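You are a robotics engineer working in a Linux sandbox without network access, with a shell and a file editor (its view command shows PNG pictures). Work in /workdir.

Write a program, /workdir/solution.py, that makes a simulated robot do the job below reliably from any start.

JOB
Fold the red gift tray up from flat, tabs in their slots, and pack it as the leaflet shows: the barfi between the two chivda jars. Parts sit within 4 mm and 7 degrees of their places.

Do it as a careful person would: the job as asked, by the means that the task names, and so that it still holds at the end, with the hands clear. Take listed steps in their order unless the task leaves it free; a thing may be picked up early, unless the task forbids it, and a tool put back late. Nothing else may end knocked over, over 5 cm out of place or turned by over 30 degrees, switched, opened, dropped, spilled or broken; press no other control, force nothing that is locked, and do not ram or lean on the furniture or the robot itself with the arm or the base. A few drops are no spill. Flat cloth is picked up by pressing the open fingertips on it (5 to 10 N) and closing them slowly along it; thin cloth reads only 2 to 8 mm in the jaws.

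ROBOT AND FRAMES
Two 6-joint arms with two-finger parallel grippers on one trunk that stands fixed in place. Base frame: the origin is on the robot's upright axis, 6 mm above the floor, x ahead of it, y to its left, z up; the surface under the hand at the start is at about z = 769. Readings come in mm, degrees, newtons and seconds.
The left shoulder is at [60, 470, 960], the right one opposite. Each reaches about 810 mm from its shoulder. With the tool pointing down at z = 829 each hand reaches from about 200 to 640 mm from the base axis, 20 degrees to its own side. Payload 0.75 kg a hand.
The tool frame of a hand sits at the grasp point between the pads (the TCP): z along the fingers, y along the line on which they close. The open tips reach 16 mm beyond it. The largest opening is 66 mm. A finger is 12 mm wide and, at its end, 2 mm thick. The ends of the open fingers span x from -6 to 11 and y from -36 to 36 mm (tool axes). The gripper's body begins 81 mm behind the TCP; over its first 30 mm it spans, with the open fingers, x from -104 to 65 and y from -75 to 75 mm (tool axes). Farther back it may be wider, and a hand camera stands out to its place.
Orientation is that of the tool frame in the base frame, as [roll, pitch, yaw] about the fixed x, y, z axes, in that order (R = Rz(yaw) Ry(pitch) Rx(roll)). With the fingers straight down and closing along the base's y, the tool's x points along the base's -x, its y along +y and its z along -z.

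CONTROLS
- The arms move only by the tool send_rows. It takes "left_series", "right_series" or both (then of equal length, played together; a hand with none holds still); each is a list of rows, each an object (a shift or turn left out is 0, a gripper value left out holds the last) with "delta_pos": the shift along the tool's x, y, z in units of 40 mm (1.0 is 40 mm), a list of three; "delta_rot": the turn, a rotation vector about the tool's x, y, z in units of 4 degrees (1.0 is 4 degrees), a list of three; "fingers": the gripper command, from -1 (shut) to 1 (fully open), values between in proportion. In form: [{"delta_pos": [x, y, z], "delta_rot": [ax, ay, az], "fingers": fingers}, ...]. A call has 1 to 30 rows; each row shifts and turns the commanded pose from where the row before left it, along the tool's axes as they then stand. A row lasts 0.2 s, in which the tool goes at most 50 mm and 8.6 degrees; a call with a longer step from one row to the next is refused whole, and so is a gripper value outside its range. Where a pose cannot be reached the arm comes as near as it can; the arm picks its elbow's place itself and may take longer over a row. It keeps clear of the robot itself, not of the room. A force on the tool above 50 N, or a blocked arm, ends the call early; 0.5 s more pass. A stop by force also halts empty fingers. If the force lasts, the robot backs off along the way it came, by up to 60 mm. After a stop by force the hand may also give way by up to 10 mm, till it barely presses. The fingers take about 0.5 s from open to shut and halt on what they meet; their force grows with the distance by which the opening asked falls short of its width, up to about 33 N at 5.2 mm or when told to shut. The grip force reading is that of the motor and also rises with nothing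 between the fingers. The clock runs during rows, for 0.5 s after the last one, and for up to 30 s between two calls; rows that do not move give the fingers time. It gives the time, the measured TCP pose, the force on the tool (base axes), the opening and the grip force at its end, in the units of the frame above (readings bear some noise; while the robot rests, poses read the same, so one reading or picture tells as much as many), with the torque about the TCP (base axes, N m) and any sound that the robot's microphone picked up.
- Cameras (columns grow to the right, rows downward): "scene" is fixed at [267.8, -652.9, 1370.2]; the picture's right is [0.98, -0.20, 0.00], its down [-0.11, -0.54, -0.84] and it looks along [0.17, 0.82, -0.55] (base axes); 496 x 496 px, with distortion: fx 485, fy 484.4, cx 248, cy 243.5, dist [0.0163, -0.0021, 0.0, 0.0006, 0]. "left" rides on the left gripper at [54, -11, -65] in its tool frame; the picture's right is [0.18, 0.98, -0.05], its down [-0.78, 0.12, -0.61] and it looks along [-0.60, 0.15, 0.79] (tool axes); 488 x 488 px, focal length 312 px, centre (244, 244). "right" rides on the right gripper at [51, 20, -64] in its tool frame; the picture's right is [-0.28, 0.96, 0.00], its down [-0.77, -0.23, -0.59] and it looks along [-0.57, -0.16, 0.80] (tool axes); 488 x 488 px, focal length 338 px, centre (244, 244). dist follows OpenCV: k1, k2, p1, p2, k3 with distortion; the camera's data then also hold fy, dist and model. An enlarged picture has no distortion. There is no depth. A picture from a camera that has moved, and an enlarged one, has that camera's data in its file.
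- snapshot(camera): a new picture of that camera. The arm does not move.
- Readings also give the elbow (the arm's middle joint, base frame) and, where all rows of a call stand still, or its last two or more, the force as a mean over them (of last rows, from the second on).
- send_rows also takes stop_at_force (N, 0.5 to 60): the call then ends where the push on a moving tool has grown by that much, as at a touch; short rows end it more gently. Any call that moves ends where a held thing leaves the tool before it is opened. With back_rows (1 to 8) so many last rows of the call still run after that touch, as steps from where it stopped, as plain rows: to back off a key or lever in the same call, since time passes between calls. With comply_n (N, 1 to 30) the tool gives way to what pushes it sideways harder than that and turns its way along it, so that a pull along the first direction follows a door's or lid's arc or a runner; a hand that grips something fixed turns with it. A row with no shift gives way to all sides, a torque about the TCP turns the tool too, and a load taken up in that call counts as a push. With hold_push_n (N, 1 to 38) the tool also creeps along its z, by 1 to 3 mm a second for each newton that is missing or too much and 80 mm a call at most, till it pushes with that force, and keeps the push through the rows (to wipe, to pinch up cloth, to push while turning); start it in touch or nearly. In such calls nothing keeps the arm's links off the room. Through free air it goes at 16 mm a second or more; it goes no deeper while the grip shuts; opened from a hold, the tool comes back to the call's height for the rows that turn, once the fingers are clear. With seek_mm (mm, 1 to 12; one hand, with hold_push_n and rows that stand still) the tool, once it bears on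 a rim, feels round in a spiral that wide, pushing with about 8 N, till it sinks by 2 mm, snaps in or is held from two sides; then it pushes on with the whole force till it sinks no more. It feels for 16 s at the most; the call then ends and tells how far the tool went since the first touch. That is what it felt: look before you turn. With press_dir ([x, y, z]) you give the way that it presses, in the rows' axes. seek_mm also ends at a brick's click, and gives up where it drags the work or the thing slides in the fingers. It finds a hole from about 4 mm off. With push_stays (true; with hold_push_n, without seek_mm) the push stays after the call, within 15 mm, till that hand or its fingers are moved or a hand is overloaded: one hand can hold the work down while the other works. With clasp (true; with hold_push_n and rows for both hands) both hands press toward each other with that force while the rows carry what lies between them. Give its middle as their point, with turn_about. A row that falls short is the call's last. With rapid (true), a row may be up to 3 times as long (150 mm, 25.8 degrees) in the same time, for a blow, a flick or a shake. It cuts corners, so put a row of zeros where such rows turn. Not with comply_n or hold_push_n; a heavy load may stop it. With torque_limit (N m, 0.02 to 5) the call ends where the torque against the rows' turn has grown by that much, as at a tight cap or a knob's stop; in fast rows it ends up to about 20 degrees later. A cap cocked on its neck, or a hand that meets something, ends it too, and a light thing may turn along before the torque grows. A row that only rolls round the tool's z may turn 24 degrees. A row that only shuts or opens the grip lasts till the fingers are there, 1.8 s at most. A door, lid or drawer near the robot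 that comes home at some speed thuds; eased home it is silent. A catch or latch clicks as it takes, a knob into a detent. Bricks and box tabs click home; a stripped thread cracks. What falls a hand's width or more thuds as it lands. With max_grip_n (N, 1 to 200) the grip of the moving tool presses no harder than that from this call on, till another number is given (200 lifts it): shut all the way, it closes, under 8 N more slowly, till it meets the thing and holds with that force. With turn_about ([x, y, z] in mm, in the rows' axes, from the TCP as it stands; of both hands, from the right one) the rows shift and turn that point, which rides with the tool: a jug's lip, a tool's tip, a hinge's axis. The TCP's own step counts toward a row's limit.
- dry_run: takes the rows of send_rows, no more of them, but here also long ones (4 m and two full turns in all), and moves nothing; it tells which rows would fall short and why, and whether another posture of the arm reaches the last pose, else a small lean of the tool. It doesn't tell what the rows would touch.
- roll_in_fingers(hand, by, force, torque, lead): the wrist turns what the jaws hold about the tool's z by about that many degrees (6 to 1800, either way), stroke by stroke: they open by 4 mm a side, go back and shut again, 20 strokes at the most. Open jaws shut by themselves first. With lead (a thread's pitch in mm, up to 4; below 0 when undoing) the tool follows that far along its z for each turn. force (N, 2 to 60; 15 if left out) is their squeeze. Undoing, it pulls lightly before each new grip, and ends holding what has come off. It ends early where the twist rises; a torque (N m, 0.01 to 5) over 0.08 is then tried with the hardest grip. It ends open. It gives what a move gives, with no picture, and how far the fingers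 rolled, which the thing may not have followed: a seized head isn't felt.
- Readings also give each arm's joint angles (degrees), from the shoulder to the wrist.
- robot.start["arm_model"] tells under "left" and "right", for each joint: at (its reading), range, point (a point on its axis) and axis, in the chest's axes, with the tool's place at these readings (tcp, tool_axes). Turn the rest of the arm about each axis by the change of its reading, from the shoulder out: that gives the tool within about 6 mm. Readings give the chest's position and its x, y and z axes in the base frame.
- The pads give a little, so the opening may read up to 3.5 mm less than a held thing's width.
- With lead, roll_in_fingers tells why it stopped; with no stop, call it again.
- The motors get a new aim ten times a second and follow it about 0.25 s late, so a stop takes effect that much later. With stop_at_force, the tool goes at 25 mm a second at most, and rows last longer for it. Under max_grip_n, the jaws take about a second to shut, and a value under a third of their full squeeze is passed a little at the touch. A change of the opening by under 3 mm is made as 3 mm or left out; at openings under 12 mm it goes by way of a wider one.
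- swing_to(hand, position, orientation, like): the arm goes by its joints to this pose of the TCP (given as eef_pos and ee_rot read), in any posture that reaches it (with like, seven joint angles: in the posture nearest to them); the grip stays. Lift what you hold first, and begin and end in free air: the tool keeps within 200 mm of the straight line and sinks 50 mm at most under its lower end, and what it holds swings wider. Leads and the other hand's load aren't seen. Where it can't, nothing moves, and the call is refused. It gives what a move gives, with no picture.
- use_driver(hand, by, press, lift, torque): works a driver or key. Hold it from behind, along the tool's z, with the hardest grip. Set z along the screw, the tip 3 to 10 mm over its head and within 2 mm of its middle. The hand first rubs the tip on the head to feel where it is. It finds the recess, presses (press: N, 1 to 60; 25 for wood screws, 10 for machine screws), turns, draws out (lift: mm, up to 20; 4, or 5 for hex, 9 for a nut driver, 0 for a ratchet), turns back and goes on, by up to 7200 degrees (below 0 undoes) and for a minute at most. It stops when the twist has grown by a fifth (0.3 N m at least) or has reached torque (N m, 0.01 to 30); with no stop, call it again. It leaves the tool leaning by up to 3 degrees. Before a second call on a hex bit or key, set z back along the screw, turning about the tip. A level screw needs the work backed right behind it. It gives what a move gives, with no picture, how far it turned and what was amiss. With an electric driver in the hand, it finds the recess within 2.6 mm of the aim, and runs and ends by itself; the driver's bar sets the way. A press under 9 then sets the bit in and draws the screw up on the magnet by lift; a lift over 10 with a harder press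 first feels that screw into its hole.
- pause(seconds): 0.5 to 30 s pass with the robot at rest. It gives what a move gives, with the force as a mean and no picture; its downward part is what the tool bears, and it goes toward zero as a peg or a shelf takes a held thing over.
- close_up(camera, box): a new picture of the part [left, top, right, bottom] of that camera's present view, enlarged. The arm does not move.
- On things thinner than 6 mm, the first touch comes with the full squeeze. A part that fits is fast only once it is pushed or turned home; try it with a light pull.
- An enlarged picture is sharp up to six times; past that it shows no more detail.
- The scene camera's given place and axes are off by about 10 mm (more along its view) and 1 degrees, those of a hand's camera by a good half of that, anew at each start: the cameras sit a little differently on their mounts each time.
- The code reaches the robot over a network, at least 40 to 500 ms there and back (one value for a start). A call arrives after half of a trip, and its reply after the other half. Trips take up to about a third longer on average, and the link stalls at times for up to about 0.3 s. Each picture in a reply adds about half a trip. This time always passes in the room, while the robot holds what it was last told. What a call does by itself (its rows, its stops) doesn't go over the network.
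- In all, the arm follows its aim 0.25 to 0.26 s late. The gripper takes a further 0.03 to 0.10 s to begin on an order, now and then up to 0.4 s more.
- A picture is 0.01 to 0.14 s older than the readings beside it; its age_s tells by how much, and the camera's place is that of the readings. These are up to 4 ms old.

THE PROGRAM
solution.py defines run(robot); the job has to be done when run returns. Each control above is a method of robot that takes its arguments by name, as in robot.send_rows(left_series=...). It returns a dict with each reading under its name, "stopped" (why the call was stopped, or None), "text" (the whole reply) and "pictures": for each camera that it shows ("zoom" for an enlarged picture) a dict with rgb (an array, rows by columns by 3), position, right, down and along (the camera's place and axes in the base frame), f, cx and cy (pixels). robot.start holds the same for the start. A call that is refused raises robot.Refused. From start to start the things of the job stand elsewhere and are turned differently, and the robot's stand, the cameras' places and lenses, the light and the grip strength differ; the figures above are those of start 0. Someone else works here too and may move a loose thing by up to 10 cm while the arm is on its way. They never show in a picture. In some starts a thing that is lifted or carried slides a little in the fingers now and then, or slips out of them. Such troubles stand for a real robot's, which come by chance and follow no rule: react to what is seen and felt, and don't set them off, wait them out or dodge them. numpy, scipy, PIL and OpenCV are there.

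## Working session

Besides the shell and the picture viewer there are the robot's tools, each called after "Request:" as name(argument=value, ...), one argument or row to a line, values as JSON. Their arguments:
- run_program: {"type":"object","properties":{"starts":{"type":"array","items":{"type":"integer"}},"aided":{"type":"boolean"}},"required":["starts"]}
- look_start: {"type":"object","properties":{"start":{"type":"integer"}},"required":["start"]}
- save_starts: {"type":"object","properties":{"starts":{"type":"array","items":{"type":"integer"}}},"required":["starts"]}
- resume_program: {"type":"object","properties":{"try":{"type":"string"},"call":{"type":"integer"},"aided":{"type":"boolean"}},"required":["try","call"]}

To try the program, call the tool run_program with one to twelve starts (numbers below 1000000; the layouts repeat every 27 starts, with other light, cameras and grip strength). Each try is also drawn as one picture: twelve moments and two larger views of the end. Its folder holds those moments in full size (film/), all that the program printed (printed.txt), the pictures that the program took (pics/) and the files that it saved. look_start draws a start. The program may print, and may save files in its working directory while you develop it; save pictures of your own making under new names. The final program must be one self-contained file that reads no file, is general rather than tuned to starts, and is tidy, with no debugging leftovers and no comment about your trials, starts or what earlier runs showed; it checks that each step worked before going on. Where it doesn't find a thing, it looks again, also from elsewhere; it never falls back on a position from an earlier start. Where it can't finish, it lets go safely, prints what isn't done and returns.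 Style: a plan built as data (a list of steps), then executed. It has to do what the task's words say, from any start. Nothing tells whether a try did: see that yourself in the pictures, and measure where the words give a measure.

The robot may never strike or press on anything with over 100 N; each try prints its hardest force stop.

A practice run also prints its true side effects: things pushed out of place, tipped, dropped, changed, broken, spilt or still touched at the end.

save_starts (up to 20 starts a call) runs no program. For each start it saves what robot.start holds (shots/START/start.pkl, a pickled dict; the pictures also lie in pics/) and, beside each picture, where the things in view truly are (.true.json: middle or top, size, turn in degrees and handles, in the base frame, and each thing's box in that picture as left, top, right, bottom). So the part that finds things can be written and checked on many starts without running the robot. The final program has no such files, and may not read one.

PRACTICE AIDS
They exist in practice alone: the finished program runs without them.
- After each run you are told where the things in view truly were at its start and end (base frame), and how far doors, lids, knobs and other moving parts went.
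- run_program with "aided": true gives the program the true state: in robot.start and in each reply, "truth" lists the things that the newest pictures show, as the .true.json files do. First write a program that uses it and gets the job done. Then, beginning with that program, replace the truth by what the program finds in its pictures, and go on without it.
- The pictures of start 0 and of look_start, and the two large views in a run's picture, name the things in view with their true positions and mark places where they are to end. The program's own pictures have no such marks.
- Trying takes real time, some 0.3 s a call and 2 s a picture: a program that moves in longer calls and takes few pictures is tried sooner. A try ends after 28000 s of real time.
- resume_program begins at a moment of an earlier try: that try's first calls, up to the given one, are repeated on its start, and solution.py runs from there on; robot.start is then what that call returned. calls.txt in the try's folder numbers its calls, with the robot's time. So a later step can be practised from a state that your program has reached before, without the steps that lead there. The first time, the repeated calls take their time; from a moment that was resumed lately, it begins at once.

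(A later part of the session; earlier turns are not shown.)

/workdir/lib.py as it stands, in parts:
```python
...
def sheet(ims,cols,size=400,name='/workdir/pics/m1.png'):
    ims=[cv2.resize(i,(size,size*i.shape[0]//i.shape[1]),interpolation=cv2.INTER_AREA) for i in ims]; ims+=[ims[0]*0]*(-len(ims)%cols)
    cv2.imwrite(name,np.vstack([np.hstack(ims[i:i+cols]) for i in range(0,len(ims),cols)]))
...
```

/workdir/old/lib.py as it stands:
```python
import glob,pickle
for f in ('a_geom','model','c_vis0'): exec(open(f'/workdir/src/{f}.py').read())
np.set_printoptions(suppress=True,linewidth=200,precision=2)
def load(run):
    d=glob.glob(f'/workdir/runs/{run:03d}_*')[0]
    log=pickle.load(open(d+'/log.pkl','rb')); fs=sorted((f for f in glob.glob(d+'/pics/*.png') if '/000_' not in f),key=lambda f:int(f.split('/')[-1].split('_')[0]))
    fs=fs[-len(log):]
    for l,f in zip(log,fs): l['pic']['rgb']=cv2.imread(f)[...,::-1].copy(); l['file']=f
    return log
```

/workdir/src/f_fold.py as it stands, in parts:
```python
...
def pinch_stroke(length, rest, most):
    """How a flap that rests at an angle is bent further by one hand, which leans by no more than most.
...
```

```bash
cd /workdir && cat src/e_cell.py src/f_fold.py src/dev.py exp/e2.py
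```

```text
# ---------------------------------------------------------------- the workplace

# How far off Arm.errors may be, and then the blank's place and turn. All places are reckoned from the left arm's foot.
DOUBT = {"left": np.array([0.01, 0.2, 0.2, 3, 3, 3, 6, 6, 6, 0.5, 0.5, 0.5, 0.01, 0.01, 0.01, 30, 30, 30, 2]),
         "right": np.array([1.5, 0.2, 0.2, 3, 3, 3, 6, 6, 6, 0.5, 0.5, 0.5, 15, 15, 1.5, 0.01, 0.01, 0.01, 0.01])}
# Views of the blank for calibration: where along it, and the tool's lean, roll and lean aside.
CALIBRATION = {
    "left": [(60, 0, 0, 0), (60, 15, 80, 0), (90, 25, 160, 0), (-110, 45, 160, 10), (-20, 15, -160, -20), (20, 20, -80, 20),
             (130, -25, -60, -15), (-90, 0, 0, 0)],
    "right": [(-130, 10, 0, 0), (-150, 35, 60, -20), (-150, 60, 150, 0), (-150, 35, -60, 20), (-170, 0, 10, 0)]}


class Cell:
    """What is known of the workplace: the arms, the tray, and how the cameras truly sit."""

    def __init__(self, robot):
        self.link = Link(robot)
        self.left, self.right = (Arm(self.link, hand) for hand in SIDE)
        self.scene_picture = robot.start["pictures"]["scene"]
        self.scene_fix = np.eye(4)
        self.tray, self.map = None, TableMap()

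    @property
    def table(self):
        return self.tray.place[2, 3]

    def balls(self):
        return [np.concatenate(part) for part in zip(*(arm.balls(arm.now(), arm.opening()) for arm in (self.left, self.right)))]

    def scene_view(self, around=None):
        """A new picture of the scene camera, enlarged around these points if any are given."""
        if around is None:
            picture = self.link.call("snapshot", camera="scene")["pictures"]["scene"]
        else:
            pixels = self.old_scene_view().project(around)
            size = self.scene_picture["rgb"].shape[0] - 1
            half = min(size / 2, max(40, np.ptp(pixels, axis=0).max() / 2 + 15))
            middle = np.clip((pixels.min(0) + pixels.max(0)) / 2, half, size - half)
            picture = self.link.call("close_up", camera="scene", box=np.r_[middle - half, middle + half].round().tolist())["pictures"]["zoom"]
        return View(picture, self.scene_fix @ camera_pose(picture), self.balls())

    def old_scene_view(self):
        return View(self.scene_picture, self.scene_fix @ camera_pose(self.scene_picture), self.balls())

    def hand_view(self, arm):
        picture = self.link.call("snapshot", camera=arm.hand)["pictures"][arm.hand]
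        read = camera_pose(picture) @ inv(arm.given_mount)
        view = View(picture, arm.true(read, arm.joints(), arm.errors) @ arm.mount(), self.balls())
        view.read, view.joints = read, arm.joints()
        return view

    def park(self, arm):
        """Put an arm where it hides least of the table from the scene camera."""
        eye, side = np.array(self.scene_picture["position"]), SIDE[arm.hand]
        sights = np.array([unit((x, y, 770) - eye) for x in range(220, 740, 40) for y in range(-380, 620, 40)])

        def hidden(T):
            centres, radii = arm.balls(T, OPEN)
            off = np.linalg.norm(np.cross(sights[:, None], centres - eye), axis=2) - radii
            return np.count_nonzero(off.min(1) < 20) + np.linalg.norm(T[:3, 3] - (250, 350 * side, 1020)) / 50

        spots = [np.array([x, y * side, 1020.0]) for x in (120, 200, 280) for y in (170, 280, 400, 520, 620)]
        poses = [pose(arm.leaning(p, 0), p) for p in spots]
        arm.swing(min((T for T in poses if arm.reaches(T)), key=hidden))


def viewpoint(arm, R, target, distance):
    """The tool pose with axes R from which the hand camera has the target just above the fingers."""
    mount = arm.mount()
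    return pose(R, target - R @ apply(mount, distance * unit((0, -0.2, 1))))


def find_blank(cell):
    for arm in (cell.right, cell.left):
        cell.park(arm)
    cell.scene_fix = np.eye(4)
    whole = cell.scene_view()
    guess = guess_blank(whole)
    seen, _, _, explained = sight_blank(cell.scene_view(Tray(guess).corners()), guess, 20, 2)
    if explained < 0.75:
        raise Trouble("the flat tray was not made out")
    cell.map.add(whole, seen)
    cell.blank_in_scene = seen
    cell.tray = Tray(level(*seen[:3, 3], heading(seen[:3, 0])))


def calibrate(cell, arm):
    """Find the offsets of an arm's joints and camera from views of the blank. The left arm also fixes where that lies."""
    sightings, first, x = [], cell.tray.place, np.zeros(19)
    doubt = DOUBT[arm.hand]

    def residuals(x):
        result = [x / doubt]
        for view, seen, pivot, weights in sightings:
            camera = arm.true(view.read, view.joints, x) @ arm.given_mount @ small(x[6:12])
            D = inv(seen @ pivot) @ view.camera @ inv(camera) @ first @ level(*x[15:]) @ pivot
            result.append(weights @ np.r_[D[:3, 3], np.degrees(log_rot(D[:3, :3]))])
        return np.concatenate(result)

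    for along, lean, roll, aside in CALIBRATION[arm.hand]:
        target = cell.tray.at(along, 0)
        poses = (viewpoint(arm, arm.leaning(target, lean + more, roll, aside), target, 290) for more in range(0, 45, 5))
        T = next((T for T in poses if arm.reaches(T, stretch=0.96) and T[2, 3] > cell.table + 110), None)
        if T is None:
            continue
        arm.swing(T)
        view = cell.hand_view(arm)
        seen, pivot, weights, explained = sight_blank(view, cell.tray.place, 20, 4)
        if explained > 0.75:
            sightings.append((view, seen, pivot, weights))
            cell.map.add(view, seen)
            x = least_squares(residuals, x, x_scale=doubt, loss="soft_l1", f_scale=3).x
            arm.errors = x[:15]
            cell.tray = Tray(first @ level(*x[15:]))
    cell.scene_fix = cell.tray.place @ inv(cell.blank_in_scene)
    cell.park(arm)
    cell.residual = np.sqrt(np.mean(residuals(x)[19:] ** 2)), len(sightings)


def look(cell, arm, *others, **doubts):
    """Bring the tray up to date from where a hand is. It is expected as it is known, or else as one of the others."""
    tray, explained = sight_tray(cell.hand_view(arm), (cell.tray,) + others, **doubts)
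    cell.explained = explained
    if explained < 0.6:
        raise Trouble("the tray is not as expected")
    cell.tray = tray


def survey(cell, *others):
    """Look at the whole tray from above."""
    arm, target = cell.left, cell.tray.at(20, 0, 20)
    poses = (viewpoint(arm, arm.leaning(target, lean), target, 340) for lean in range(-20, 70, 5))
    arm.swing(arm.first_reached(poses))
    look(cell, arm, *others)


def approach(cell, arm, hover):
    """Bring a hand over the tray, and see from there that the tray has stayed."""
    before = cell.tray
    arm.swing(hover)
    look(cell, arm, shift=3, bend=0)
    if max(gap(before.place, cell.tray.place)) > 12:
        raise Trouble("the tray has been moved")


# ---------------------------------------------------------------- folding

HOVER = 130.0  # height of the fingertips between two pieces of work


class Plane:
    """Waypoints in an upright plane of the tray, with the jaws closing in that plane.

    A place in it is (outward, height); flip picks one of the two ways round that the hand can be."""

    def __init__(self, tray, x, y, outward, flip=1):
        self.frame, self.flip = tray.place @ level(x, y, 0, outward - 90), flip

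    def pose(self, tip, lean=0.0, width=0.0):
        """The inner finger's tip is at tip, and the hand leans inward by lean."""
        return self.frame @ at_tip(turn(X, lean) @ facing(-Z, self.flip * Y), (0, *tip), -self.flip, width)

    def __call__(self, tip, lean=0.0, width=0.0, press=0.0, squeeze=0.0):
        return self.pose(tip, lean, width), max(0.0, width - squeeze), -press * Z


def easier_flip(arm, poses):
    """The way round in which the hand goes through poses(flip) with the least roll of its wrist; None if in neither."""
    rolls = {flip: max(abs(arm.solve(T)[5]) for T in poses(flip)) for flip in (1, -1) if arm.reaches(*poses(flip))}
    return min(rolls, key=rolls.get, default=None)


def springs_back_to(peak):
    return max(0.6 * (peak - 14), peak - 62)


def pinch_stroke(length, rest, most):
    """How a flap that rests at an angle is bent further by one hand, which leans by no more than most.

    One fingertip pins the card down inside the crease. The other finger takes the flap's edge along as the hand leans
    over, and once the flap lies along that finger, its tip squeezes the flap down.
    Gives how far inside the pin is, and rows of (the flap's angle, lean, opening) for the edge and for the tip."""
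    out, up = length * ray(rest)
    inside = float(np.clip(OPEN - 2.5 + 0.08 * up - out, 3, 55))
    most = min(most, np.interp(inside, (10, 21, 40, 55), (55, 50, 35, 28)))

    def tip_gap(angle, lean):
        return (1.5 + ray(angle) @ (1.5 + 2 * ray(lean)[1], inside)) / ray(angle - lean)[1]

    by_edge = []
    for angle in np.arange(rest, 150, 3.0):
        edge = length * ray(angle) + (inside, -2)
        across = math.sqrt(max(1.0, edge @ edge - up * up))
        lean = heading(edge) - heading((across, up))
        if by_edge and (lean > most or angle - lean > 80):
            break
        by_edge.append((angle, lean, max(across - 0.08 * up - 2, tip_gap(angle, lean) if angle - lean > 60 else 0)))
    angle, lean, _ = by_edge[-1]
    if angle - lean < 65:
        return inside, by_edge, []
    last = np.interp(inside, (12, 21, 40, 55), (135, 143, 153, 156))
    by_tip = [(a, np.interp(a, (angle, last - 12), (lean, most))) for a in span(angle, last, 4)]
    return inside, by_edge, [(a, k, tip_gap(a, k)) for a, k in by_tip]


def pinch_poses(plane, most):
    return [plane.pose((0, HOVER), 0, OPEN)] + [plane.pose((-inside, CARD), lean, width) for inside, lean, width in
                                                ((0, -2, OPEN), (10, most / 2, 60), (10, most, 50), (22, most - 5, 18))]


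def pinch_up(cell, index, crease, length, most=55):
    """Bend a flap further with one stroke of the left hand. Its crease is given as x, y and the outward direction."""
    arm = cell.left
    flip = easier_flip(arm, lambda flip: pinch_poses(Plane(cell.tray, *crease, flip), most))
    if flip is None:
        raise Trouble("the crease is out of reach")
    approach(cell, arm, Plane(cell.tray, *crease, flip).pose((0, HOVER), 0, OPEN))
    before, at = cell.tray, Plane(cell.tray, *crease, flip)
    rest = max(0.0, before.angles[index])
    out, up = length * ray(rest)
    inside, by_edge, by_tip = pinch_stroke(length, rest, most)
    expected = max(rest, springs_back_to((by_edge + by_tip)[-1][0]))
    pin = max(-inside, out + 3 - OPEN - 0.08 * up), CARD
    clear, width = max(pin[0], (out - OPEN) / 2), by_edge[0][2]
    back = [row for row in (by_edge + by_tip)[::-2] if row[0] > expected - 6]
    lean = back[-1][1]

    arm.go(at((clear, up + 14), -2.2, OPEN), grip=10 if rest < 15 else 8)
    arm.trim()
    arm.go(at((clear, 12), -2.2, OPEN), at((pin[0], 7), -2.2, OPEN), at(pin, -2.2, OPEN), at(pin, -2.2, OPEN, 30), step=6)
    arm.go(at(pin, -2.2, width, 30, 8), wait=3)
    press = 30 + np.clip(24 - arm.reading("force")[2], -4, 8)
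    with contextlib.suppress(Trouble):  # a flap that slips off early has still gained something
        arm.go(*[at(pin, lean, width, press, 8) for _, lean, width in by_edge])
        if by_tip:
            arm.go(*[at(pin, lean, width, press + 2, 1.5) for _, lean, width in by_tip], wait=1, grip=25)
        arm.go(*[at(pin, lean, width, 28, 4 * (angle - lean < 40)) for angle, lean, width in back], grip=10)
    arm.go(at(pin, lean, OPEN, 20), wait=2)
    arm.go(at((pin[0], 8), lean, OPEN), at((0, 25), lean, OPEN), at((0, 80), lean, OPEN), at((0, HOVER), 0, OPEN))
    cell.tray = before.bent({index: expected})
    survey(cell, before)


def wall_crease(side, flat=False):
    """Where a long wall is pinched, and its length there. A flat one leaves the jaws no room, except at its ear."""
    return ((116, side * HALF_WIDTH, side * 90), 60.2) if flat else ((25, side * HALF_WIDTH, side * 90), WALL)


INNER_CREASE = END_CREASES[2], 0, 0


# ---- development harness
import pickle
np.set_printoptions(suppress=True,linewidth=200,precision=2)
LOG=[]; TRUTH={}; CELL=[]
def _note(r):
    if 'truth' in r and any(t['name']=='chivda jar' for t in r['truth']): TRUTH['jars']={'all':[t for t in r['truth'] if t['name']=='chivda jar']}
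    for t in r.get('truth',[]): TRUTH[t['name'].replace('gift tray ','')]=t
_call=Link.call
def _logged(s,control,**kw):
    r=_call(s,control,**kw); _note(r); s.n=getattr(s,'n',0)+1
    if r.get('stopped'): print('  STOPPED',r['stopped'])
    if r.get('heard'): print('  HEARD',r['heard'])
    if control in('snapshot','close_up'):
        p=list(r['pictures'].values())[0]
        LOG.append(dict(n=s.n,cam=kw['camera'],pic={k:v for k,v in p.items() if k!='rgb'},last={k:v for k,v in s.last.items() if k not in('pictures','text','truth')},truth=dict(TRUTH),state=state(CELL[0]) if CELL else None))
    return r
Link.call=_logged
def state(c):
    d={k:v for k,v in c.__dict__.items() if k not in('link','left','right','scene_picture','tray','map')}
    d['tray']=c.tray and (c.tray.place,c.tray.angles)
    for a in (c.left,c.right): d[a.hand]={k:v for k,v in a.__dict__.items() if k not in('link','chain')}; d[a.hand]['chain']=dict(a.chain.__dict__)
    return pickle.dumps(d)
def finish():
    pickle.dump(LOG,open('log.pkl','wb')); pickle.dump(CELL[0].scene_picture,open('scene.pkl','wb')); pickle.dump({k:v for k,v in CELL[0].map.__dict__.items() if k!='grid'},open('map.pkl','wb')); print(' '*2500)

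NAMES=['front wall','back wall','left front ear','left back ear','right front ear','right back ear']+[a+b for a in('left ','right ') for b in('outer wall','wall top','inner wall')]
def true_tray(truth,like):
    t=truth['gift tray']; T=Tray(level(*t['centre'][:2],t['centre'][2]-1.5,t['yaw']+180),[truth.get(n,{}).get('now',0) for n in NAMES])
    return T if T.place[:3,0]@like.place[:3,0]>0 else T.reversed()
def I(a): return ' '.join('%d'%round(x) for x in a)
def F1(a): return ' '.join('%.1f'%x for x in a)
def tell(c,tag=''):
    s='#%d t%.0f %s at %s | %s | ex %.2f'%(c.link.n,c.link.last['time_s'],tag,I([*c.tray.place[:2,3],heading(c.tray.place[:3,0])]),I(c.tray.angles),getattr(c,'explained',0))
    if 'gift tray' in TRUTH:
        T=true_tray(TRUTH,c.tray)
        if not hasattr(c,'W'): c.W=c.tray.place@inv(T.place)
        D=inv(c.W@T.place)@c.tray.place; s+=' || err %s | %s'%(F1([*D[:3,3],heading(D[:3,0])]),I(T.angles))
    print(s)
def show(c,a,tag=''):
    W=inv(c.tray.place)
    print('   #%d'%c.link.n,a.hand[0],tag,'tips',F1(apply(W,a.tip(-1))),'/',F1(apply(W,a.tip(1))),'err',F1(W[:3,:3]@(a.now()-a.aim)[:3,3]),'F',I(W[:3,:3]@a.reading('force')),'w',a.opening(),a.reading('finger_force'))
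_look=look
def look(c,a,*o,**k):
    try: _look(c,a,*o,**k)
    finally: tell(c,('glance ' if k else 'look ')+a.hand[0])
_go=Arm.go; VERB=[1]
def _shown(a,*p,**k):
    try: return _go(a,*p,**k)
    finally:
        import sys
        f=sys._getframe(1)
        if VERB[0]: show(CELL[0],a,f.f_code.co_name)
Arm.go=_shown
RESUME=None
def begin(robot):
    if not RESUME:
        c=Cell(robot); CELL.append(c); return c
    import base64,zlib
    st,last,truth,n,sp,m=pickle.loads(zlib.decompress(base64.b85decode(RESUME))); TRUTH.update(truth)
    d=pickle.loads(st); c=Cell.__new__(Cell); c.link=Link(robot); c.link.last=last; c.link.n=n
    for h in SIDE:
        a=Arm.__new__(Arm); a.__dict__.update(d.pop(h)); ch=Chain.__new__(Chain); ch.__dict__.update(a.chain); a.chain=ch; a.link=c.link; setattr(c,h,a)
    c.__dict__.update(d); c.tray=Tray(*c.tray); c.scene_picture=sp; c.map=TableMap(); c.map.edges,c.map.looks=m['edges'],m['looks']; c.map.finish(m['blank']); CELL.append(c); return c
def run(robot):
    c=begin(robot)
    try: trial(c)
    except Exception as e:
        import traceback; print("FAIL",repr(e),[(f.name,f.lineno) for f in traceback.extract_tb(e.__traceback__)][1:])
    finish()
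def start_up(c):
    if RESUME: return
    find_blank(c)
    for a in (c.left,c.right):
        calibrate(c,a); print(a.hand,F1(a.errors),c.residual)
    c.map.finish(c.tray.place); tell(c,'cal')
def trial(c):
    start_up(c)
    for side,goal in ((-1,55),(1,83),(-1,83)):
        for k in range(6):
            a=c.tray.angles[WALLS[side]]
            if a>goal: break
            print('PASS',side); pinch_up(c,WALLS[side],*wall_crease(side,a<17))
    pinch_up(c,8,INNER_CREASE,61,40)
```

```bash
cd /workdir && cat p.sh mk.sh res.py lib.py; sh p.sh 37 3 'zzzz' | cut -c1-170 | head -70
```

```text
# p.sh RUN START [grep-v pattern]
sed 's/  */ /g' /workdir/runs/$(printf %03d $1)_start$2/printed.txt | grep -v "${3:-zzzz}" | grep -v '^ *$' | cut -c1-175
cd /workdir; cat src/[a-z]_*.py src/dev.py exp/$1.py > solution.py
"""res.py RUN START N EXP : build solution.py that resumes at picture call N"""
from lib import *
import base64,zlib,json
run,st,n=map(int,sys.argv[1:4]); l=entry(run,st,n); d=glob.glob(f'runs/{run:03d}_start{st}')[0]
sp=pickle.load(open(d+'/scene.pkl','rb')) if os.path.exists(d+'/scene.pkl') else pickle.load(open(f'shots/{st}/start.pkl','rb'))['pictures']['scene']
sp=dict(sp,rgb=sp['rgb']*0); m=pickle.load(open(d+'/map.pkl','rb'))
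blob=base64.b85encode(zlib.compress(pickle.dumps((l['state'],l['last'],l['truth'],n,sp,{k:m[k] for k in('edges','looks','blank')})))).decode()
os.system('sh mk.sh '+sys.argv[4]); open('solution.py','a').write('\nRESUME=%r\n'%blob); print(d.split('/')[-1],n,len(blob))
import glob,pickle,time,os,sys
for f in sorted(glob.glob('/workdir/src/[a-z]_*.py')): exec(compile(open(f).read(),f,'exec'))
np.set_printoptions(suppress=True,linewidth=200,precision=2)
from summ import things
class Fake:
    def __init__(s,n): s.start=pickle.load(open(f'/workdir/shots/{n}/start.pkl','rb'))
def overlay(v,solids=(),k=1):
    im=cv2.resize(v.rgb[...,::-1].copy(),None,fx=k,fy=k,interpolation=cv2.INTER_CUBIC); fr=cv2.resize(v.free,None,fx=k,fy=k)
    im[fr==0]=im[fr==0]*0.7+(70,0,0)
    if len(solids):
        for o in v.outlines(solids): cv2.polylines(im,[np.int32(((o+.5)*k-.5)*16)],True,(0,255,255),1,cv2.LINE_AA,4)
        for p,e in zip(v.border,v.misses(solids)): cv2.circle(im,tuple(np.int32((p+.5)*k)),1,(0,255,0) if abs(e)<2 else (255,0,255),-1)
    return im
def sheet(ims,cols,size=400,name='/workdir/pics/m1.png'):
    ims=[cv2.resize(i,(size,size*i.shape[0]//i.shape[1]),interpolation=cv2.INTER_AREA) for i in ims]; ims+=[ims[0]*0]*(-len(ims)%cols)
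    cv2.imwrite(name,np.vstack([np.hstack(ims[i:i+cols]) for i in range(0,len(ims),cols)]))
class Obj: pass
def load(run,start=None):
    d=glob.glob(f'/workdir/runs/{run:03d}_start{"*" if start is None else start}')[0]
    log=pickle.load(open(d+'/log.pkl','rb')); fs=sorted((f for f in glob.glob(d+'/pics/*.png') if '/000_' not in f),key=lambda f:int(f.split('/')[-1].split('_')[0]))
    for l,f in zip(log,fs[-len(log):]): l['file']=f
    return log
def cell_of(l,st=None):
    d=pickle.loads((st or l)['state']); c=Cell.__new__(Cell); c.link=Obj(); c.link.last=l['last']
    for h in SIDE:
        a=Arm.__new__(Arm); a.__dict__.update(d.pop(h)); ch=Chain.__new__(Chain); ch.__dict__.update(a.chain); a.chain=ch; a.link=c.link; setattr(c,h,a)
    c.__dict__.update(d); c.tray=c.tray and Tray(*c.tray); return c
def view_of(l,c=None):
    c=c or cell_of(l); c.link.last=l['last']; p=dict(l['pic'],rgb=cv2.imread(l['file'])[...,::-1].copy())
    if l['cam']=='scene': return View(p,c.scene_fix@camera_pose(p),c.balls())
    c.link.call=lambda *a,**k:{'pictures':{l['cam']:p}}
    return c.hand_view(getattr(c,l['cam']))
NAMES=['front wall','back wall','left front ear','left back ear','right front ear','right back ear']+[a+b for a in('left ','right ') for b in('outer wall','wall top','inner wall')]
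def true_tray(truth,like):
    t=truth['gift tray']; T=Tray(level(*t['centre'][:2],t['centre'][2]-1.5,t['yaw']+180),[truth.get(n,{}).get('now',0) for n in NAMES])
    return T if T.place[:3,0]@like.place[:3,0]>0 else T.reversed()
def I(a): return ' '.join('%d'%round(x) for x in a)
def F1(a): return ' '.join('%.1f'%x for x in a)
def entry(run,start,n): return next(l for l in load(run,start) if l['n']==n)
left 0.0 -0.0 0.2 -0.4 1.5 1.8 -2.9 -0.1 -4.4 0.5 -0.1 -0.1 0.0 -0.0 -0.0 (np.float64(0.6337387951933531), 8)
right -0.5 -0.1 -0.1 3.6 -1.8 2.1 -0.9 -4.0 4.8 0.8 -0.0 0.1 -6.1 -4.4 0.8 (np.float64(0.2788331123231545), 3)
#30 t45 cal at 369 205 100 | 0 0 0 0 0 0 0 0 0 0 0 0 | ex 0.00 || err -0.0 0.0 0.0 -0.0 | 0 0 0 0 0 0 0 0 0 0 0 0
PASS -1
#32 t47 glance l at 369 205 100 | 0 0 0 0 0 0 0 0 0 0 0 0 | ex 0.98 || err -0.3 0.1 0.0 -0.0 | 0 0 0 0 0 0 0 0 0 0 0 0
 #33 l pinch_up tips 116.7 -64.4 13.5 / 117.0 -130.2 10.8 err 0.8 1.9 -0.6 F 2 6 4 w 65.9 0.1
 #34 l pinch_up tips 115.8 -66.0 3.0 / 116.0 -131.5 0.1 err -0.1 0.3 -0.2 F 2 5 26 w 65.5 0.1
 #35 l pinch_up tips 115.8 -66.3 3.3 / 116.1 -129.9 1.1 err 0.1 -1.1 0.4 F -2 -4 15 w 63.6 9.2
 #36 l pinch_up tips 115.3 -65.7 3.6 / 116.2 -95.2 39.9 err -0.2 2.8 -4.1 F -3 -4 36 w 46.8 0.1
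 #37 l pinch_up tips 115.2 -66.7 3.5 / 114.6 -119.3 20.7 err -1.1 2.0 -0.3 F 2 7 24 w 55.4 0.1
 #38 l pinch_up tips 115.1 -66.5 3.6 / 115.5 -128.5 23.4 err -0.8 -0.1 0.2 F 2 6 20 w 65.1 0.0
 #39 l pinch_up tips 115.4 -69.8 129.5 / 115.2 -135.7 129.7 err -0.7 -0.7 -0.4 F 3 8 0 w 65.9 0.1
#41 t65 look l at 370 205 100 | -1 6 1 0 0 0 0 0 1 0 0 0 | ex 0.99 || err 0.2 0.5 0.0 -0.3 | 0 5 1 0 0 0 0 0 0 0 0 0
PASS -1
#43 t67 glance l at 371 205 100 | -1 6 1 0 0 0 0 0 1 0 0 0 | ex 0.98 || err 0.1 -0.0 0.0 -0.3 | 0 5 1 0 0 0 0 0 0 0 0 0
 #44 l pinch_up tips 117.2 -63.5 19.2 / 116.8 -129.4 16.3 err 1.0 2.4 -1.3 F 2 5 4 w 65.9 0.0
 #45 l pinch_up tips 117.4 -64.8 2.7 / 117.1 -130.3 -0.2 err 1.2 0.7 -0.5 F 1 5 28 w 65.5 0.1
 #46 l pinch_up tips 117.3 -65.3 2.9 / 117.2 -129.2 0.5 err 1.3 -1.2 -0.1 F -3 -7 16 w 64.0 9.2
 #47 l pinch_up tips 116.6 -66.0 3.6 / 118.8 -103.0 49.3 err 1.6 -2.1 1.0 F 1 -3 42 w 58.9 9.4
 #48 l pinch_up tips 117.6 -69.6 2.0 / 118.4 -122.8 18.8 err 1.9 -2.3 -1.8 F 0 2 18 w 55.8 31.5
 #49 l pinch_up tips 117.7 -68.4 2.2 / 118.7 -130.2 21.5 err 2.1 -2.8 -1.2 F 2 2 14 w 64.7 0.1
 #50 l pinch_up tips 116.2 -70.7 130.1 / 116.3 -136.6 130.5 err 0.3 -1.6 0.3 F 4 8 0 w 65.9 0.1
#52 t86 look l at 371 205 100 | -1 29 1 0 0 0 0 0 1 0 0 0 | ex 0.11 || err 49.6 -68.5 -159.0 -55.3 | 0 23 1 -14 1 0 2 0 0 0 0 0
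FAIL Trouble('the tray is not as expected') [('trial', 980), ('pinch_up', 888), ('survey', 781), ('look', 942), ('look', 772)]
```

```bash
cd /workdir && cat old/b_arm1.py | sed -n 1,200p; cat old/exp/e18.py old/exp/e19.py; ls old old/exp; ls runs | tail
```

```text
GIVE=np.array([0.7,0.18,0.2,2.0,0.8,5.0])
def loads(ch,q):
    T,P,A=ch.forward(q)
    tq=np.zeros(6)
    for p,m,last in (((P[1]+P[2])/2,.8,2),((P[2]+P[4])/2,.95,3),(apply(T,[-15,0,-120]),.85,6)):
        tq[:last]+=m*9.81e-3*(np.cross(p-P,-Z)*A).sum(1)[:last]
    return tq, np.cross(A,T[:3,3]-P)/1000
class Arm:
    def __init__(s,g,h,off):
        s.g=g; s.h=h; s.ch=g.chain[h]; s.off=np.array(off,float); s.way=np.zeros(6); s.force=np.zeros(3); s.width=g.last[h+'_grip_width']
        s.k=np.array([[0,.08,.3,0],[.14,0,.25,.065],[.15,0,.55,0],[1.3,0,.25,0],[0,0,.3,0],[5,0,.45,0]])
        s.aim=s.now()
    def now(s): return s.ch.forward(s.g.q(s.h)+s.off)[0]
    def order(s,q,force):
        tq,J=loads(s.ch,q)
        lag=s.k[:,0]*tq+s.k[:,1]-s.way*(s.k[:,2]+s.k[:,3]*np.abs(tq))
        return s.ch.forward(q-s.off-lag+GIVE*(J@force))[0]
    def swing(s,T):
        q=s.ch.solve(T); s.way=np.sign(q-s.g.q(s.h)-s.off); s.force=np.zeros(3); s.g.swing(s.h,s.order(q,s.force)); s.aim=T
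    def rows(s,path,step=25,rstep=6,wait=0):
        rows=[]
        for wp in path:
            if isinstance(wp,np.ndarray): wp=(wp,)
            B=wp[0]; w=wp[1] if len(wp)>1 and wp[1] is not None else s.width; F=np.array(wp[2],float) if len(wp)>2 else np.zeros(3)
            A=s.aim; d,a=gap(A,B); n=max(1,math.ceil(max(d/step,a/rstep))); q0=s.ch.solve(A)
            for i in range(1,n+1):
                q=s.ch.solve(blend(A,B,i/n))
                if q is None or np.any(q<s.ch.range[:,0]) or np.any(q>s.ch.range[:,1]): print('UNREACH',q)
                s.way=np.clip(s.way+(q-q0)/0.15,-1,1); q0=q
                Q=s.order(q,s.force+(F-s.force)*i/n); P=s.g.cmd[s.h]; dd,aa=gap(P,Q); m=max(1,math.ceil(max(dd/48,aa/8.3))); L=P
                for k in range(1,m+1):
                    N=blend(P,Q,k/m); D=inv(L)@N; L=N
                    rows.append({'delta_pos':(D[:3,3]/40).tolist(),'delta_rot':(np.degrees(log_rot(D[:3,:3]))/4).tolist(),'fingers':float(np.clip((s.width+(w-s.width)*i/n)/33-1,-1,1))})
                s.g.cmd[s.h]=Q
            s.aim=B; s.force=F; s.width=w
        return rows+[{} for _ in range(wait)]
    def go(s,*path,step=25,rstep=6,wait=0,**kw):
        rows=s.rows(path,step,rstep,wait)
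        for i in range(0,len(rows),30): r=s.g.call('send_rows',**{s.h+'_series':rows[i:i+30]},**kw)
        return r
    def show(s,W,tag=''):
        N=inv(W)@s.now(); A=inv(W)@s.aim; w=s.g.last[s.h+'_grip_width']
        print(tag,'t%.0f'%s.g.last['time_s'],'tips',apply(N,[3,-w/2,16]).round(1),apply(N,[3,w/2,16]).round(1),'err',(N[:3,3]-A[:3,3]).round(1),'F',(W[:3,:3].T@s.g.last[s.h+'_force']).round(),'w',w,s.g.last[s.h+'_finger_force'],'|',s.g.angles())
def at_tip(R,tip,side=0,w=0): return pose(R,np.asarray(tip,float)-R@[3,side*w/2,16])
OFF11=[1.22,.27,-.17,-3.31,.47,-1.8]
W11=pose(turn(Z,-92.55),[405.8,152.6,751.7])@inv(pose(turn(Z,.17),[1.05,2.2,.45]))
def frame(g):
    t=g.truth['gift tray']; return pose(turn(Z,t['yaw']),[*t['centre'][:2],751.7])@inv(pose(turn(Z,.17),[1.05,2.2,.45]))
def cs(a): return np.array([math.cos(math.radians(a)),math.sin(math.radians(a))])
def span(a,b,d): return np.linspace(a,b,int(abs(b-a)/d)+2)[1:]
def leaning(ch,p,lean,roll=0):
    d=unit((np.asarray(p)-ch.shoulder)*[1,1,0]); z=d*cs(lean)[1]-Z*cs(lean)[0]
    return facing(z,np.cross(Z,d))@turn(Z,roll)
def ok(ch,T):
    q=ch.solve(T); return q is not None and np.all(q>ch.range[:,0]+1) and np.all(q<ch.range[:,1]-1)
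def ratchet(g,L,C,length,lean,passes,rest=0,target=118,N=7,F=20,sg=None):
    if sg is None: sg=[s for s in (1,-1) if all(ok(L.ch,C@at_tip(turn(X,a)@facing(-Z,s*Y),[0,0,3],-s,60)) for a in (0,lean/2,lean))][0]
    R0=facing(-Z,sg*Y)
    def P(al,w,F=0,z=3,wc=None,d=0): return (C@at_tip(turn(X,al)@R0,[0,d,z],-sg,w),w if wc is None else wc,[0,0,-F])
    d0=min(0,length*cs(rest)[0]+4-66)/2
    L.swing(P(-2,66,z=110,d=d0)[0])
    L.go(P(-2,66,z=15,d=d0),step=14,max_grip_n=N); L.go(P(-2,66,d=d0),P(-2,66,F,d=d0),step=3); L.show(C,'down')
    for k in range(passes):
        we=length*cs(rest+2)[0]-3
        L.go(P(-2,we,F,wc=we-8),step=2,wait=3); L.show(C,'shut'); w=g.last['left_grip_width']
        while rest>30 and w<we-5 and w>10:
            we=max(4,w-10); L.go(P(-2,we,F,wc=max(0,we-8)),step=2,wait=2); L.show(C,'more'); w=g.last['left_grip_width']
        rel=math.degrees(math.acos(min(1,(w+3)/length))) if rest>10 else rest+2
        al=min(lean,target-rel); wc=0
        if w<=10: L.go(P(-2,w,F,wc=0),wait=2,max_grip_n=22); L.show(C,'tight'); w=g.last['left_grip_width']
        L.go(*[P(a,w,F,wc=wc) for a in span(-2,al,4)]); L.show(C,'lean %d'%al)
        rest=0.6*(al+rel-14); L.width=g.last['left_grip_width']
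        L.go(P(al,66,F),step=4,wait=1); L.go(*[P(a,66,F) for a in span(al,-2,6)]); L.show(C,'back')
        if al<lean: break
    L.go(P(-2,66,z=10),P(-2,66,z=110),step=15); L.show(C,'up')
def ear(g,L,W,su,sv,r=38,end=135,F=25,N=8):
    S=np.array([su,sv]); H=np.array([104.9,69]); A=H+r*cs(-end)-1.5*cs(90-end)
    def P(sg,a,w,F=0,z=3,out=0,wc=None):
        e=np.r_[S*cs(a),0]; R=turn(np.cross(e,Z),3)@facing(-Z,sg*e)
        return (W@at_tip(R,[*(S*(A+[0,out])),z],-sg,w),w if wc is None else wc,[0,0,-F])
    sg=min((s for s in (1,-1) if all(ok(L.ch,P(s,a,40)[0]) for a in (45,0,-45))),key=lambda s:abs(L.ch.solve(P(s,15,40)[0])[5]))
    L.swing(P(sg,42,66,z=110,out=14)[0])
    L.go(P(sg,42,66,z=25,out=14),P(sg,42,66,z=8),step=12,max_grip_n=N); L.go(P(sg,42,66),P(sg,42,66,F),step=3); L.show(W,'down')
    for ph in (10,40,70,95,115,end-6):
        d=H+min(r,27+ph/4)*cs(-ph)+1.5*cs(90-ph)-A; a=math.degrees(math.atan2(d[1],d[0])); w=min(66,np.linalg.norm(d))
        L.go(P(sg,a,w,F,wc=w if ph<end-10 else 0),step=3,wait=1); L.show(W,'ph %d'%ph)
    g.pic('left')
    L.go(P(sg,a+10,40,F),P(sg,a+25,66,F),step=4); L.show(W,'open')
    L.go(P(sg,a+25,66,z=10),P(sg,a+25,66,z=110),step=15); L.show(W,'up')
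def flap(h1,h2,h3,r,n=0):
    return np.array([108.3,1.5])+63*cs(h1)+7*cs(h1+h2)+r*cs(h1+h2+h3)+n*cs(h1+h2+h3-90)
def overbend(g,L,C,length,rest,end=160,F=28,sg=None):
    if sg is None: sg=min((s for s in (1,-1) if all(ok(L.ch,C@at_tip(turn(X,a)@facing(-Z,s*Y),[0,0,3],-s,60)) for a in (0,15,45))),key=lambda s:abs(L.ch.solve(C@at_tip(facing(-Z,s*Y),[0,0,3]))[5]))
    R0=facing(-Z,sg*Y); a=67-length*cs(rest)[0]; r=.58*a
    def P(al,w,F=0,z=3,o=0): return (C@at_tip(turn(X,al)@R0,[0,o-a,z],-sg,w),w,[0,0,-F])
    def Q(th,k,F):
        B=r*cs(th)+1.5*cs(th-90)+[0,1.5]; d=B-[-a,3]; al=math.degrees(math.atan2(d[1],d[0]))*(1-k)-5*k; w=np.linalg.norm(d)*(1-k)+66*k
        return (C@at_tip(turn(X,al)@R0,[0,*B],sg,w),w,[0,0,-F])
    L.swing(P(0,66,z=110,o=18)[0])
    L.go(P(0,66,z=12,o=18),P(0,66,z=8),step=12,max_grip_n=25); L.go(P(0,66),P(0,66,F),step=3); L.show(C,'down')
    L.go(P(5,a+4,F),Q(135,0,F),step=2,rstep=3); L.show(C,135)
    for t0,t1 in ((135,148),(148,end)):
        L.go(*[Q(t,0,F) for t in span(t0,t1,3)]); L.show(C,t1)
    g.zoom(apply(C,[0,-30,20]),200)
    L.go(*[Q(t,0,F) for t in span(end,135,6)]); L.go(P(0,66,F),step=3); L.show(C,'back')
    L.go(P(0,66,z=8),P(0,66,z=12,o=15),P(0,66,z=110,o=15),step=15); L.show(C,'up')

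def roll(g,L,W,h3=15):
    def P(tip,al=0,w=66,F=(0,0),side=1,wc=None):
        return (W@at_tip(turn(Y,al)@facing(-Z,-X),[-tip[0],0,tip[1]],side,w),w if wc is None else wc,W[:3,:3]@[-F[0],0,F[1]])
    L.swing(P((260,100),-30)[0])
    L.go(P((260,5),-30),P((226,5),-30),step=10,max_grip_n=30); L.show(W,'in'); t0=0
    for t in (30,60,75,90):
        L.go(*[P(flap(a,.2*a,h3+.2*a,45,4),-30+a/3) for a in span(t0,t,4)]); t0=t; g.pic('scene'); L.show(W,t)
    p0=126+h3
    def T(a,r=45): return flap(92,(a-90)*.4,(a-90)*.6,r,1)
    for ps in (160,180,195):
        L.go(*[P(T(a),F=3*cs(a+90)) for a in span(p0,ps,5)]); p0=ps; L.show(W,ps)
    g.zoom(apply(W,[-80,0,40]),130); g.pic('scene'); F=4*cs(285)
    L.go(P(T(195),0,0,F),step=4); L.show(W,'shut')
    L.go(P(T(195),25,0,F),P(T(195),25,66,F,-1),step=4); L.show(W,'open')
    for ps in (215,230,245,260,270):
        L.go(*[P(T(a,42),max(0,25*(230-a)/35),min(66,max(112-T(a,42)[0],66-(a-215)*1.5)),5*cs(a+90)*[0,1],-1) for a in span(p0,ps,5)]); p0=ps; L.show(W,ps)
    L.go((L.aim,0),wait=5); L.show(W,'click')
    g.zoom(apply(W,[-80,0,40]),130); g.pic('scene')
    L.go((L.aim,40),wait=3); L.show(W,'open')
    L.go(pose(None,[0,0,120])@L.aim); L.show(W,'up'); g.zoom(apply(W,[-80,0,40]),130); g.pic('left')
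def tuck(g,L,W,h):
    def P(tip,w=66,F=(0,0),wc=None):
        return (W@at_tip(facing(-Z,-X),[-tip[0],0,tip[1]],-1,w),w if wc is None else wc,W[:3,:3]@[-F[0],0,F[1]])
    h=np.array(h,float); h1=np.array([90,15,75.])
    L.swing(P(flap(*h,50,30))[0])
    L.go(*[P(flap(*(h+(h1-h)*t),48,1)) for t in span(0,1,.1)],max_grip_n=200); L.show(W,'flat')
    def T(a,r=50): return flap(90,15+(a-180)*.5,75+(a-180)*.5,r,1)
    L.go(*[P(T(a),F=(0,-5)) for a in span(180,215,5)]); L.show(W,215)
    for k in range(5):
        w=g.last['left_grip_width']
        if k==0: L.go(P((T(220)[0],36),110-T(220)[0],F=(0,-8)),step=3); w=g.last['left_grip_width']; L.show(W,'near')
        z=max(14,67-math.sqrt(52**2-max(0,w-22)**2))
        L.go(P((110-w+10,z),w-10,F=(0,-8),wc=0),step=2,wait=8); L.show(W,'squeeze'); w=g.last['left_grip_width']
        if w<11: break
        L.go(P((110-w-2,z),w+4,F=(0,-5)),wait=2); L.show(W,'ease')
    print(g.last['text'][:300])
    g.zoom(apply(W,[-80,0,40]),130); g.pic('scene')
    L.go((L.aim,40),wait=3); L.show(W,'open')
    L.go(pose(None,[0,0,120])@L.aim); L.show(W,'up'); g.zoom(apply(W,[-80,0,40]),130); g.pic('left')
def roll2(g,L,W,h3=15):
    def P(tip,al=0,w=66,F=(0,0),wc=None):
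        return (W@at_tip(turn(Y,al)@facing(-Z,-X),[-tip[0],0,tip[1]],-1,w),w if wc is None else wc,W[:3,:3]@[-F[0],0,F[1]])
    def AB(A,B,F=(0,0)):
        d=np.array(B,float)-A; return P(A,math.degrees(math.atan2(d[1],d[0])),min(66,np.linalg.norm(d)),F)
    L.swing(P((260,100),-50,0)[0]); L.go((L.aim,0),wait=2,max_grip_n=200)
    L.go(P((255,12),-50,0),step=12); L.go(P((255,2),-50,0),P((232,2),-50,0,(0,-3)),step=3); L.show(W,'in')
    L.go(*[P(flap(0,0,a,52),-50,0) for a in span(0,45,3)]); L.show(W,'h3'); g.pic('scene')
    L.go(*[P(flap(a,11,33,52),-50,min(50,a*1.5)) for a in span(0,60,4)]); L.show(W,'h1 50')
    for h1,ps,zb in ((78,140,48),(84,160,48),(86,180,48),(87,200,45),(89,218,38)):
        A=flap(h1,(ps-h1)*.35,(ps-h1)*.65,52,1); B=np.array([108.3,1.5])+zb*cs(h1)+1.5*cs(h1-90)
        L.go(AB(A,B,(0,-3) if ps>175 else (0,0)),step=4,rstep=3); g.pic('scene'); L.show(W,(h1,ps))
    g.zoom(apply(W,[-80,0,40]),130); g.pic('scene')
    for k in range(6):
        w=g.last['left_grip_width']; z=max(16,apply(inv(W)@L.now(),[3,-w/2,16])[2]-10)
        L.go(P((110-max(9,w-12),z),0,max(9,w-12),(0,-5),0),step=2,wait=8); L.show(W,'squeeze'); w=g.last['left_grip_width']
        if w<10: break
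        L.go(P((110-w-2,z),0,w+4,(0,-5)),wait=2); L.show(W,'ease')
    g.zoom(apply(W,[-80,0,40]),130); g.pic('scene')
    L.go((L.aim,40),wait=3); L.show(W,'open')
    L.go(pose(None,[0,0,120])@L.aim); L.show(W,'up'); g.zoom(apply(W,[-80,0,40]),130); g.pic('left')
def sweep(g,L,W,sv,end=152):
    def P(u,v,z,F=(0,0)): return (W@at_tip(facing(-Z,turn(Z,sv*-20)@Y),[-u,sv*v,z]),0,W[:3,:3]@[-F[0],sv*F[1],0])
    def E(a): return P(*(np.array([104.9,69])+42*cs(-a)+9*cs(90-a)),43,1.5*cs(-90-a)*min(1,max(0,a/60)))
    L.swing(P(140,112,110)[0]); L.go((L.aim,0),wait=2)
    L.go(P(140,112,43),step=14); L.go(*[E(a) for a in span(-10,end,8)],step=8); g.pic('scene'); L.show(W,'ear')
    L.go(*[E(a) for a in span(end,85,12)]); L.go(pose(None,[0,0,50])@L.aim,P(70,110,93),P(70,110,48),step=14); L.show(W,'free')
    L.go(P(70,73,48,(0,-2)),step=6); L.show(W,'nudge'); L.go(P(70,100,48),P(70,100,110),step=14); g.pic('scene'); L.show(W,'up')
CMD={'left': [[-0.986741, -0.161374, -0.017314, 390.50121], [-0.160585, 0.98621, -0.040031, 220.103622], [0.023536, -0.03672, -0.999048, 784.438869], [0.0, 0.0, 0.0, 1.0]], 'right': [[-0.500943, -0.810986, 0.302255, 394.2], [-0.707507, 0.58487, 0.396688, -20.2], [-0.498488, -0.015129, -0.866765, 777.0], [0.0, 0.0, 0.0, 1.0]]}
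def run(robot):
    g=Rig(robot); g.scene=g.pic('scene'); g.cmd={k:np.array(v) for k,v in CMD.items()}
    L=Arm(g,'left',OFF11); W=frame(g); L.width=0
    def P(tip,al=0,w=66,F=(0,0),wc=None):
        return (W@at_tip(turn(Y,al)@facing(-Z,-X),[-tip[0],0,tip[1]],-1,w),w if wc is None else wc,W[:3,:3]@[-F[0],0,F[1]])
    def S(t): g.pic('scene'); L.show(W,t)
    L.go(P((101,25),0,9,(0,0),0),wait=2,max_grip_n=12); S('soft')
    for z,F in ((22,10),(18,20),(14,25),(10,30)):
        L.go(P((101,z),0,9,(0,-F),0),step=1,wait=2); S('slide')
    z=apply(inv(W)@L.now(),[3,-4,16])[2]
    L.go(P((101,z),0,9,(0,-5),0),wait=2,max_grip_n=200); S('hard')
    for al in (5,10,15,20):
        L.go(P((101,z-al*.15),al,9,(0,-5),0),rstep=2,wait=2); S('tilt')
    g.zoom(apply(W,[-80,0,40]),130)
    g.save(); print(' '*2500)
CMD={'left': [[-0.987333, -0.149911, -0.051959, 389.295763], [-0.15859, 0.942228, 0.29505, 206.869702], [0.004726, 0.299553, -0.954068, 776.745754], [0.0, 0.0, 0.0, 1.0]], 'right': [[-0.500943, -0.810986, 0.302255, 394.2], [-0.707507, 0.58487, 0.396688, -20.2], [-0.498488, -0.015129, -0.866765, 777.0], [0.0, 0.0, 0.0, 1.0]]}
def run(robot):
    g=Rig(robot); g.scene=g.pic('scene'); g.cmd={k:np.array(v) for k,v in CMD.items()}
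    L=Arm(g,'left',OFF11); W=frame(g); L.width=0
    def P(tip,al=0,w=66,F=(0,0),wc=None,v=0):
        return (W@at_tip(turn(Y,al)@facing(-Z,-X),[-tip[0],v,tip[1]],-1,w),w if wc is None else wc,W[:3,:3]@[-F[0],0,F[1]])
    def S(t): g.pic('scene'); L.show(W,t)
    L.go(P((92,8),20,45),wait=2); S('open')
    L.go(P((85,15),0,40),wait=2); S('open')
    L.go(P((85,100),0,40),P((102,100),0,0),wait=2); S('up')
    W=frame(g)
    L.go(P((102,70),0,0),step=5); S('over')
    for F in (5,12,20,30,35):
        L.go(P((102,67),0,0,(0,-F)),wait=2); S('press')
    L.go(P((102,130),0,0)); S('up')
    g.zoom(apply(W,[-80,0,40]),130)
    g.save(); print(' '*2500)
old:
b_arm0.py
b_arm1.py
c_vis0.py
exp
geo.py
lib.py
mkcmd.py
rect.py
t1.py
t2.py
t3.py
t4.py
t5.py

old/exp:
cmd23.py
e1.py
e10.py
e11.py
e12.py
e13.py
e14.py
e15.py
e16.py
e17.py
e18.py
e19.py
e2.py
e20.py
e3.py
e4.py
e5.py
e6.py
e7.py
e8.py
e9.py
032_start3
033_start0
033_start3
033_start7
034_start3
035_start3
036_start3
037_start0
037_start25
037_start3
```

```bash
cd /workdir && for d in runs/*; do if [ -f $d/log.pkl ]; then echo -n "$(basename $d)$( [ -f $d/map.pkl ] && echo M) "; fi; done; echo; cat t6.py; cat t7.py | tail -20; cat summ.py | head -30
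```

```text
005_start11 006_start11 007_start11 008_start11 009_start11 010_start11 011_start11 012_start11 013_start11 014_start11 015_start11 016_start11 017_start11 018_start11 019_start11 020_start11 021_start11 022_start11 023_start11 024_start11 025_start11 026_start11 028_start11 029_start0 029_start19 029_start23 029_start7 030_start0M 030_start3M 030_start7M 031_start3M 032_start3M 033_start0M 033_start3M 033_start7M 034_start3M 035_start3M 036_start3M 037_start0M 037_start25M 037_start3M 
from summ import *
import math
L=np.array([60,470]);R=np.array([60,-470])
for s in range(27):
    d=things(s); t=d['gift tray']; c=np.array(t['centre'][:2]); a=math.radians(t['yaw']); U=np.array([math.cos(a),math.sin(a)]); V=np.array([-U[1],U[0]])
    P=lambda u,v:c+u*U+v*V
    n=lambda p:int(np.linalg.norm(p))
    b=d.get('snack board'); its=[d[k]['centre'][:2] for k in d if k.startswith(('barfi','chivda'))]
    print('%2d'%s,c.astype(int),int(t['yaw']),'z',int(t['foot_top_z'][0]),'| L ctr',n(c-L),'back',n(P(0,132)-L),'rtip',n(P(239,0)-L),'ltip',n(P(-239,0)-L),'| R ctr',n(c-R),'flr',n(P(85,-45)-R),'rtip',n(P(239,0)-R),'| brd',b and (np.array(b['centre'][:2]).astype(int).tolist(),int(b['yaw'])),'R',[n(p-R) for p in its],'L',[n(p-L) for p in its])
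from lib import *
for r in (0,12,25,35,44,55,62,75,85):
    i,e,t=pinch_stroke(63,r,55); print(r,round(i,1),np.array(e[0]),np.array(e[-1]),np.array(t[:1]),np.array(t[-1:]))
for n in range(27):
    c=Cell(Fake(n)); t=things(n)['gift tray']; tr=Tray(level(*t['centre'][:2],t['centre'][2]-1.5,t['yaw']+180))
    print(n,t['centre'],round(t['yaw']+180),[easier_flip(c.left,lambda f:pinch_poses(Plane(tr,*cr,f),55)) for cr in (wall_crease(1),wall_crease(-1),INNER_CREASE)])
import json,sys,glob,numpy as np
def things(s):
    d={}
    for c in ['scene','left','right']:
        for t in json.load(open(f'shots/{s}/pics/000_{c}.true.json'))['things']:
            k=t['name']
            if k=='chivda jar': k+=str(t['centre'][0])
            d[k]=t
    return d
if __name__=='__main__':
  for s in sorted(int(x.split('/')[1]) for x in glob.glob('shots/*')):
    d=things(s)
    print('==',s)
    for k,t in d.items():
        if 'size' in t: print('  ',k,t.get('centre'),t['size'],t['yaw'],t['foot_top_z'])
```

```bash
cd /workdir && cat > t8.py <<'E'
from lib import *
ims=[cv2.imread(f'shots/{n}/pics/000_scene.png') for n in (2,4,5,9,13,15,21,22,24)]
sheet(ims,3,420)
i,e,t=pinch_stroke(60.2,6,55); print(i,np.array(e)[::3])
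E
python3 t8.py; python3 t6.py | cut -c1-100
```

```text
4.133190977926972 [[ 6.   -1.79 61.33]
 [15.    6.64 60.93]
 [24.   15.11 60.44]
 [33.   23.65 59.88]
 [42.   32.25 59.26]
 [51.   40.94 58.58]
 [60.   49.72 57.88]]
 0 [483 211] -60 z 769 | L ctr 495 back 570 rtip 715 ltip 307 | R ctr 801 flr 723 rtip 720 | brd ([4
 1 [449 283] -101 z 781 | L ctr 431 back 560 rtip 543 ltip 437 | R ctr 847 flr 753 rtip 621 | brd ([
 2 [487  83] -110 z 808 | L ctr 576 back 700 rtip 702 ltip 534 | R ctr 698 flr 604 rtip 476 | brd ([
 3 [374 204] -81 z 728 | L ctr 411 back 507 rtip 612 ltip 278 | R ctr 743 flr 647 rtip 561 | brd ([3
 4 [508 225] -105 z 783 | L ctr 510 back 639 rtip 612 ltip 510 | R ctr 826 flr 732 rtip 603 | brd ([
 5 [470 201] -126 z 739 | L ctr 490 back 622 rtip 535 ltip 555 | R ctr 786 flr 707 rtip 548 | brd ([
 6 [396 333] -86 z 750 | L ctr 362 back 484 rtip 515 ltip 335 | R ctr 870 flr 774 rtip 665 | brd ([4
 7 [423 322] -89 z 776 | L ctr 392 back 515 rtip 533 ltip 370 | R ctr 871 flr 775 rtip 663 | brd ([5
 8 [477 176] -90 z 799 | L ctr 510 back 622 rtip 676 ltip 420 | R ctr 768 flr 673 rtip 582 | brd Non
 9 [536 257] -90 z 790 | L ctr 521 back 644 rtip 656 ltip 476 | R ctr 868 flr 773 rtip 681 | brd ([4
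10 [350 280] -85 z 735 | L ctr 346 back 457 rtip 529 ltip 273 | R ctr 804 flr 707 rtip 598 | brd ([3
11 [406 153] -93 z 752 | L ctr 469 back 577 rtip 648 ltip 366 | R ctr 712 flr 616 rtip 508 | brd ([4
12 [523 208] -72 z 792 | L ctr 531 back 628 rtip 726 ltip 390 | R ctr 821 flr 734 rtip 700 | brd ([5
13 [478 247] -103 z 731 | L ctr 473 back 602 rtip 583 ltip 471 | R ctr 829 flr 735 rtip 605 | brd ([
14 [508 221] -77 z 773 | L ctr 512 back 616 rtip 695 ltip 394 | R ctr 823 flr 732 rtip 679 | brd ([5
15 [485 193] -86 z 755 | L ctr 507 back 617 rtip 678 ltip 410 | R ctr 787 flr 692 rtip 612 | brd ([4
16 [325 264] -87 z 730 | L ctr 335 back 443 rtip 524 ltip 254 | R ctr 780 flr 684 rtip 567 | brd ([4
17 [482 194] -91 z 752 | L ctr 504 back 619 rtip 663 ltip 427 | R ctr 786 flr 690 rtip 596 | brd ([4
18 [434 182] -93 z 743 | L ctr 472 back 585 rtip 638 ltip 389 | R ctr 751 flr 655 rtip 549 | brd ([3
19 [464 315] -53 z 799 | L ctr 432 back 514 rtip 647 ltip 262 | R ctr 882 flr 807 rtip 808 | brd Non
20 [437 271] -61 z 775 | L ctr 426 back 510 rtip 639 ltip 261 | R ctr 831 flr 747 rtip 725 | brd ([4
21 [555 262] -92 z 794 | L ctr 536 back 661 rtip 660 ltip 504 | R ctr 883 flr 787 rtip 692 | brd ([5
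22 [453  68] -87 z 780 | L ctr 562 back 656 rtip 758 ltip 414 | R ctr 666 flr 572 rtip 504 | brd Non
23 [421 216] -71 z 731 | L ctr 441 back 529 rtip 650 ltip 284 | R ctr 775 flr 684 rtip 635 | brd ([4
24 [484 192] -89 z 743 | L ctr 507 back 620 rtip 671 ltip 421 | R ctr 786 flr 690 rtip 601 | brd ([4
25 [400 222] -74 z 718 | L ctr 420 back 512 rtip 626 ltip 274 | R ctr 771 flr 678 rtip 615 | brd ([4
26 [456 303] -71 z 766 | L ctr 429 back 535 rtip 615 ltip 323 | R ctr 868 flr 777 rtip 723 | brd ([4
```

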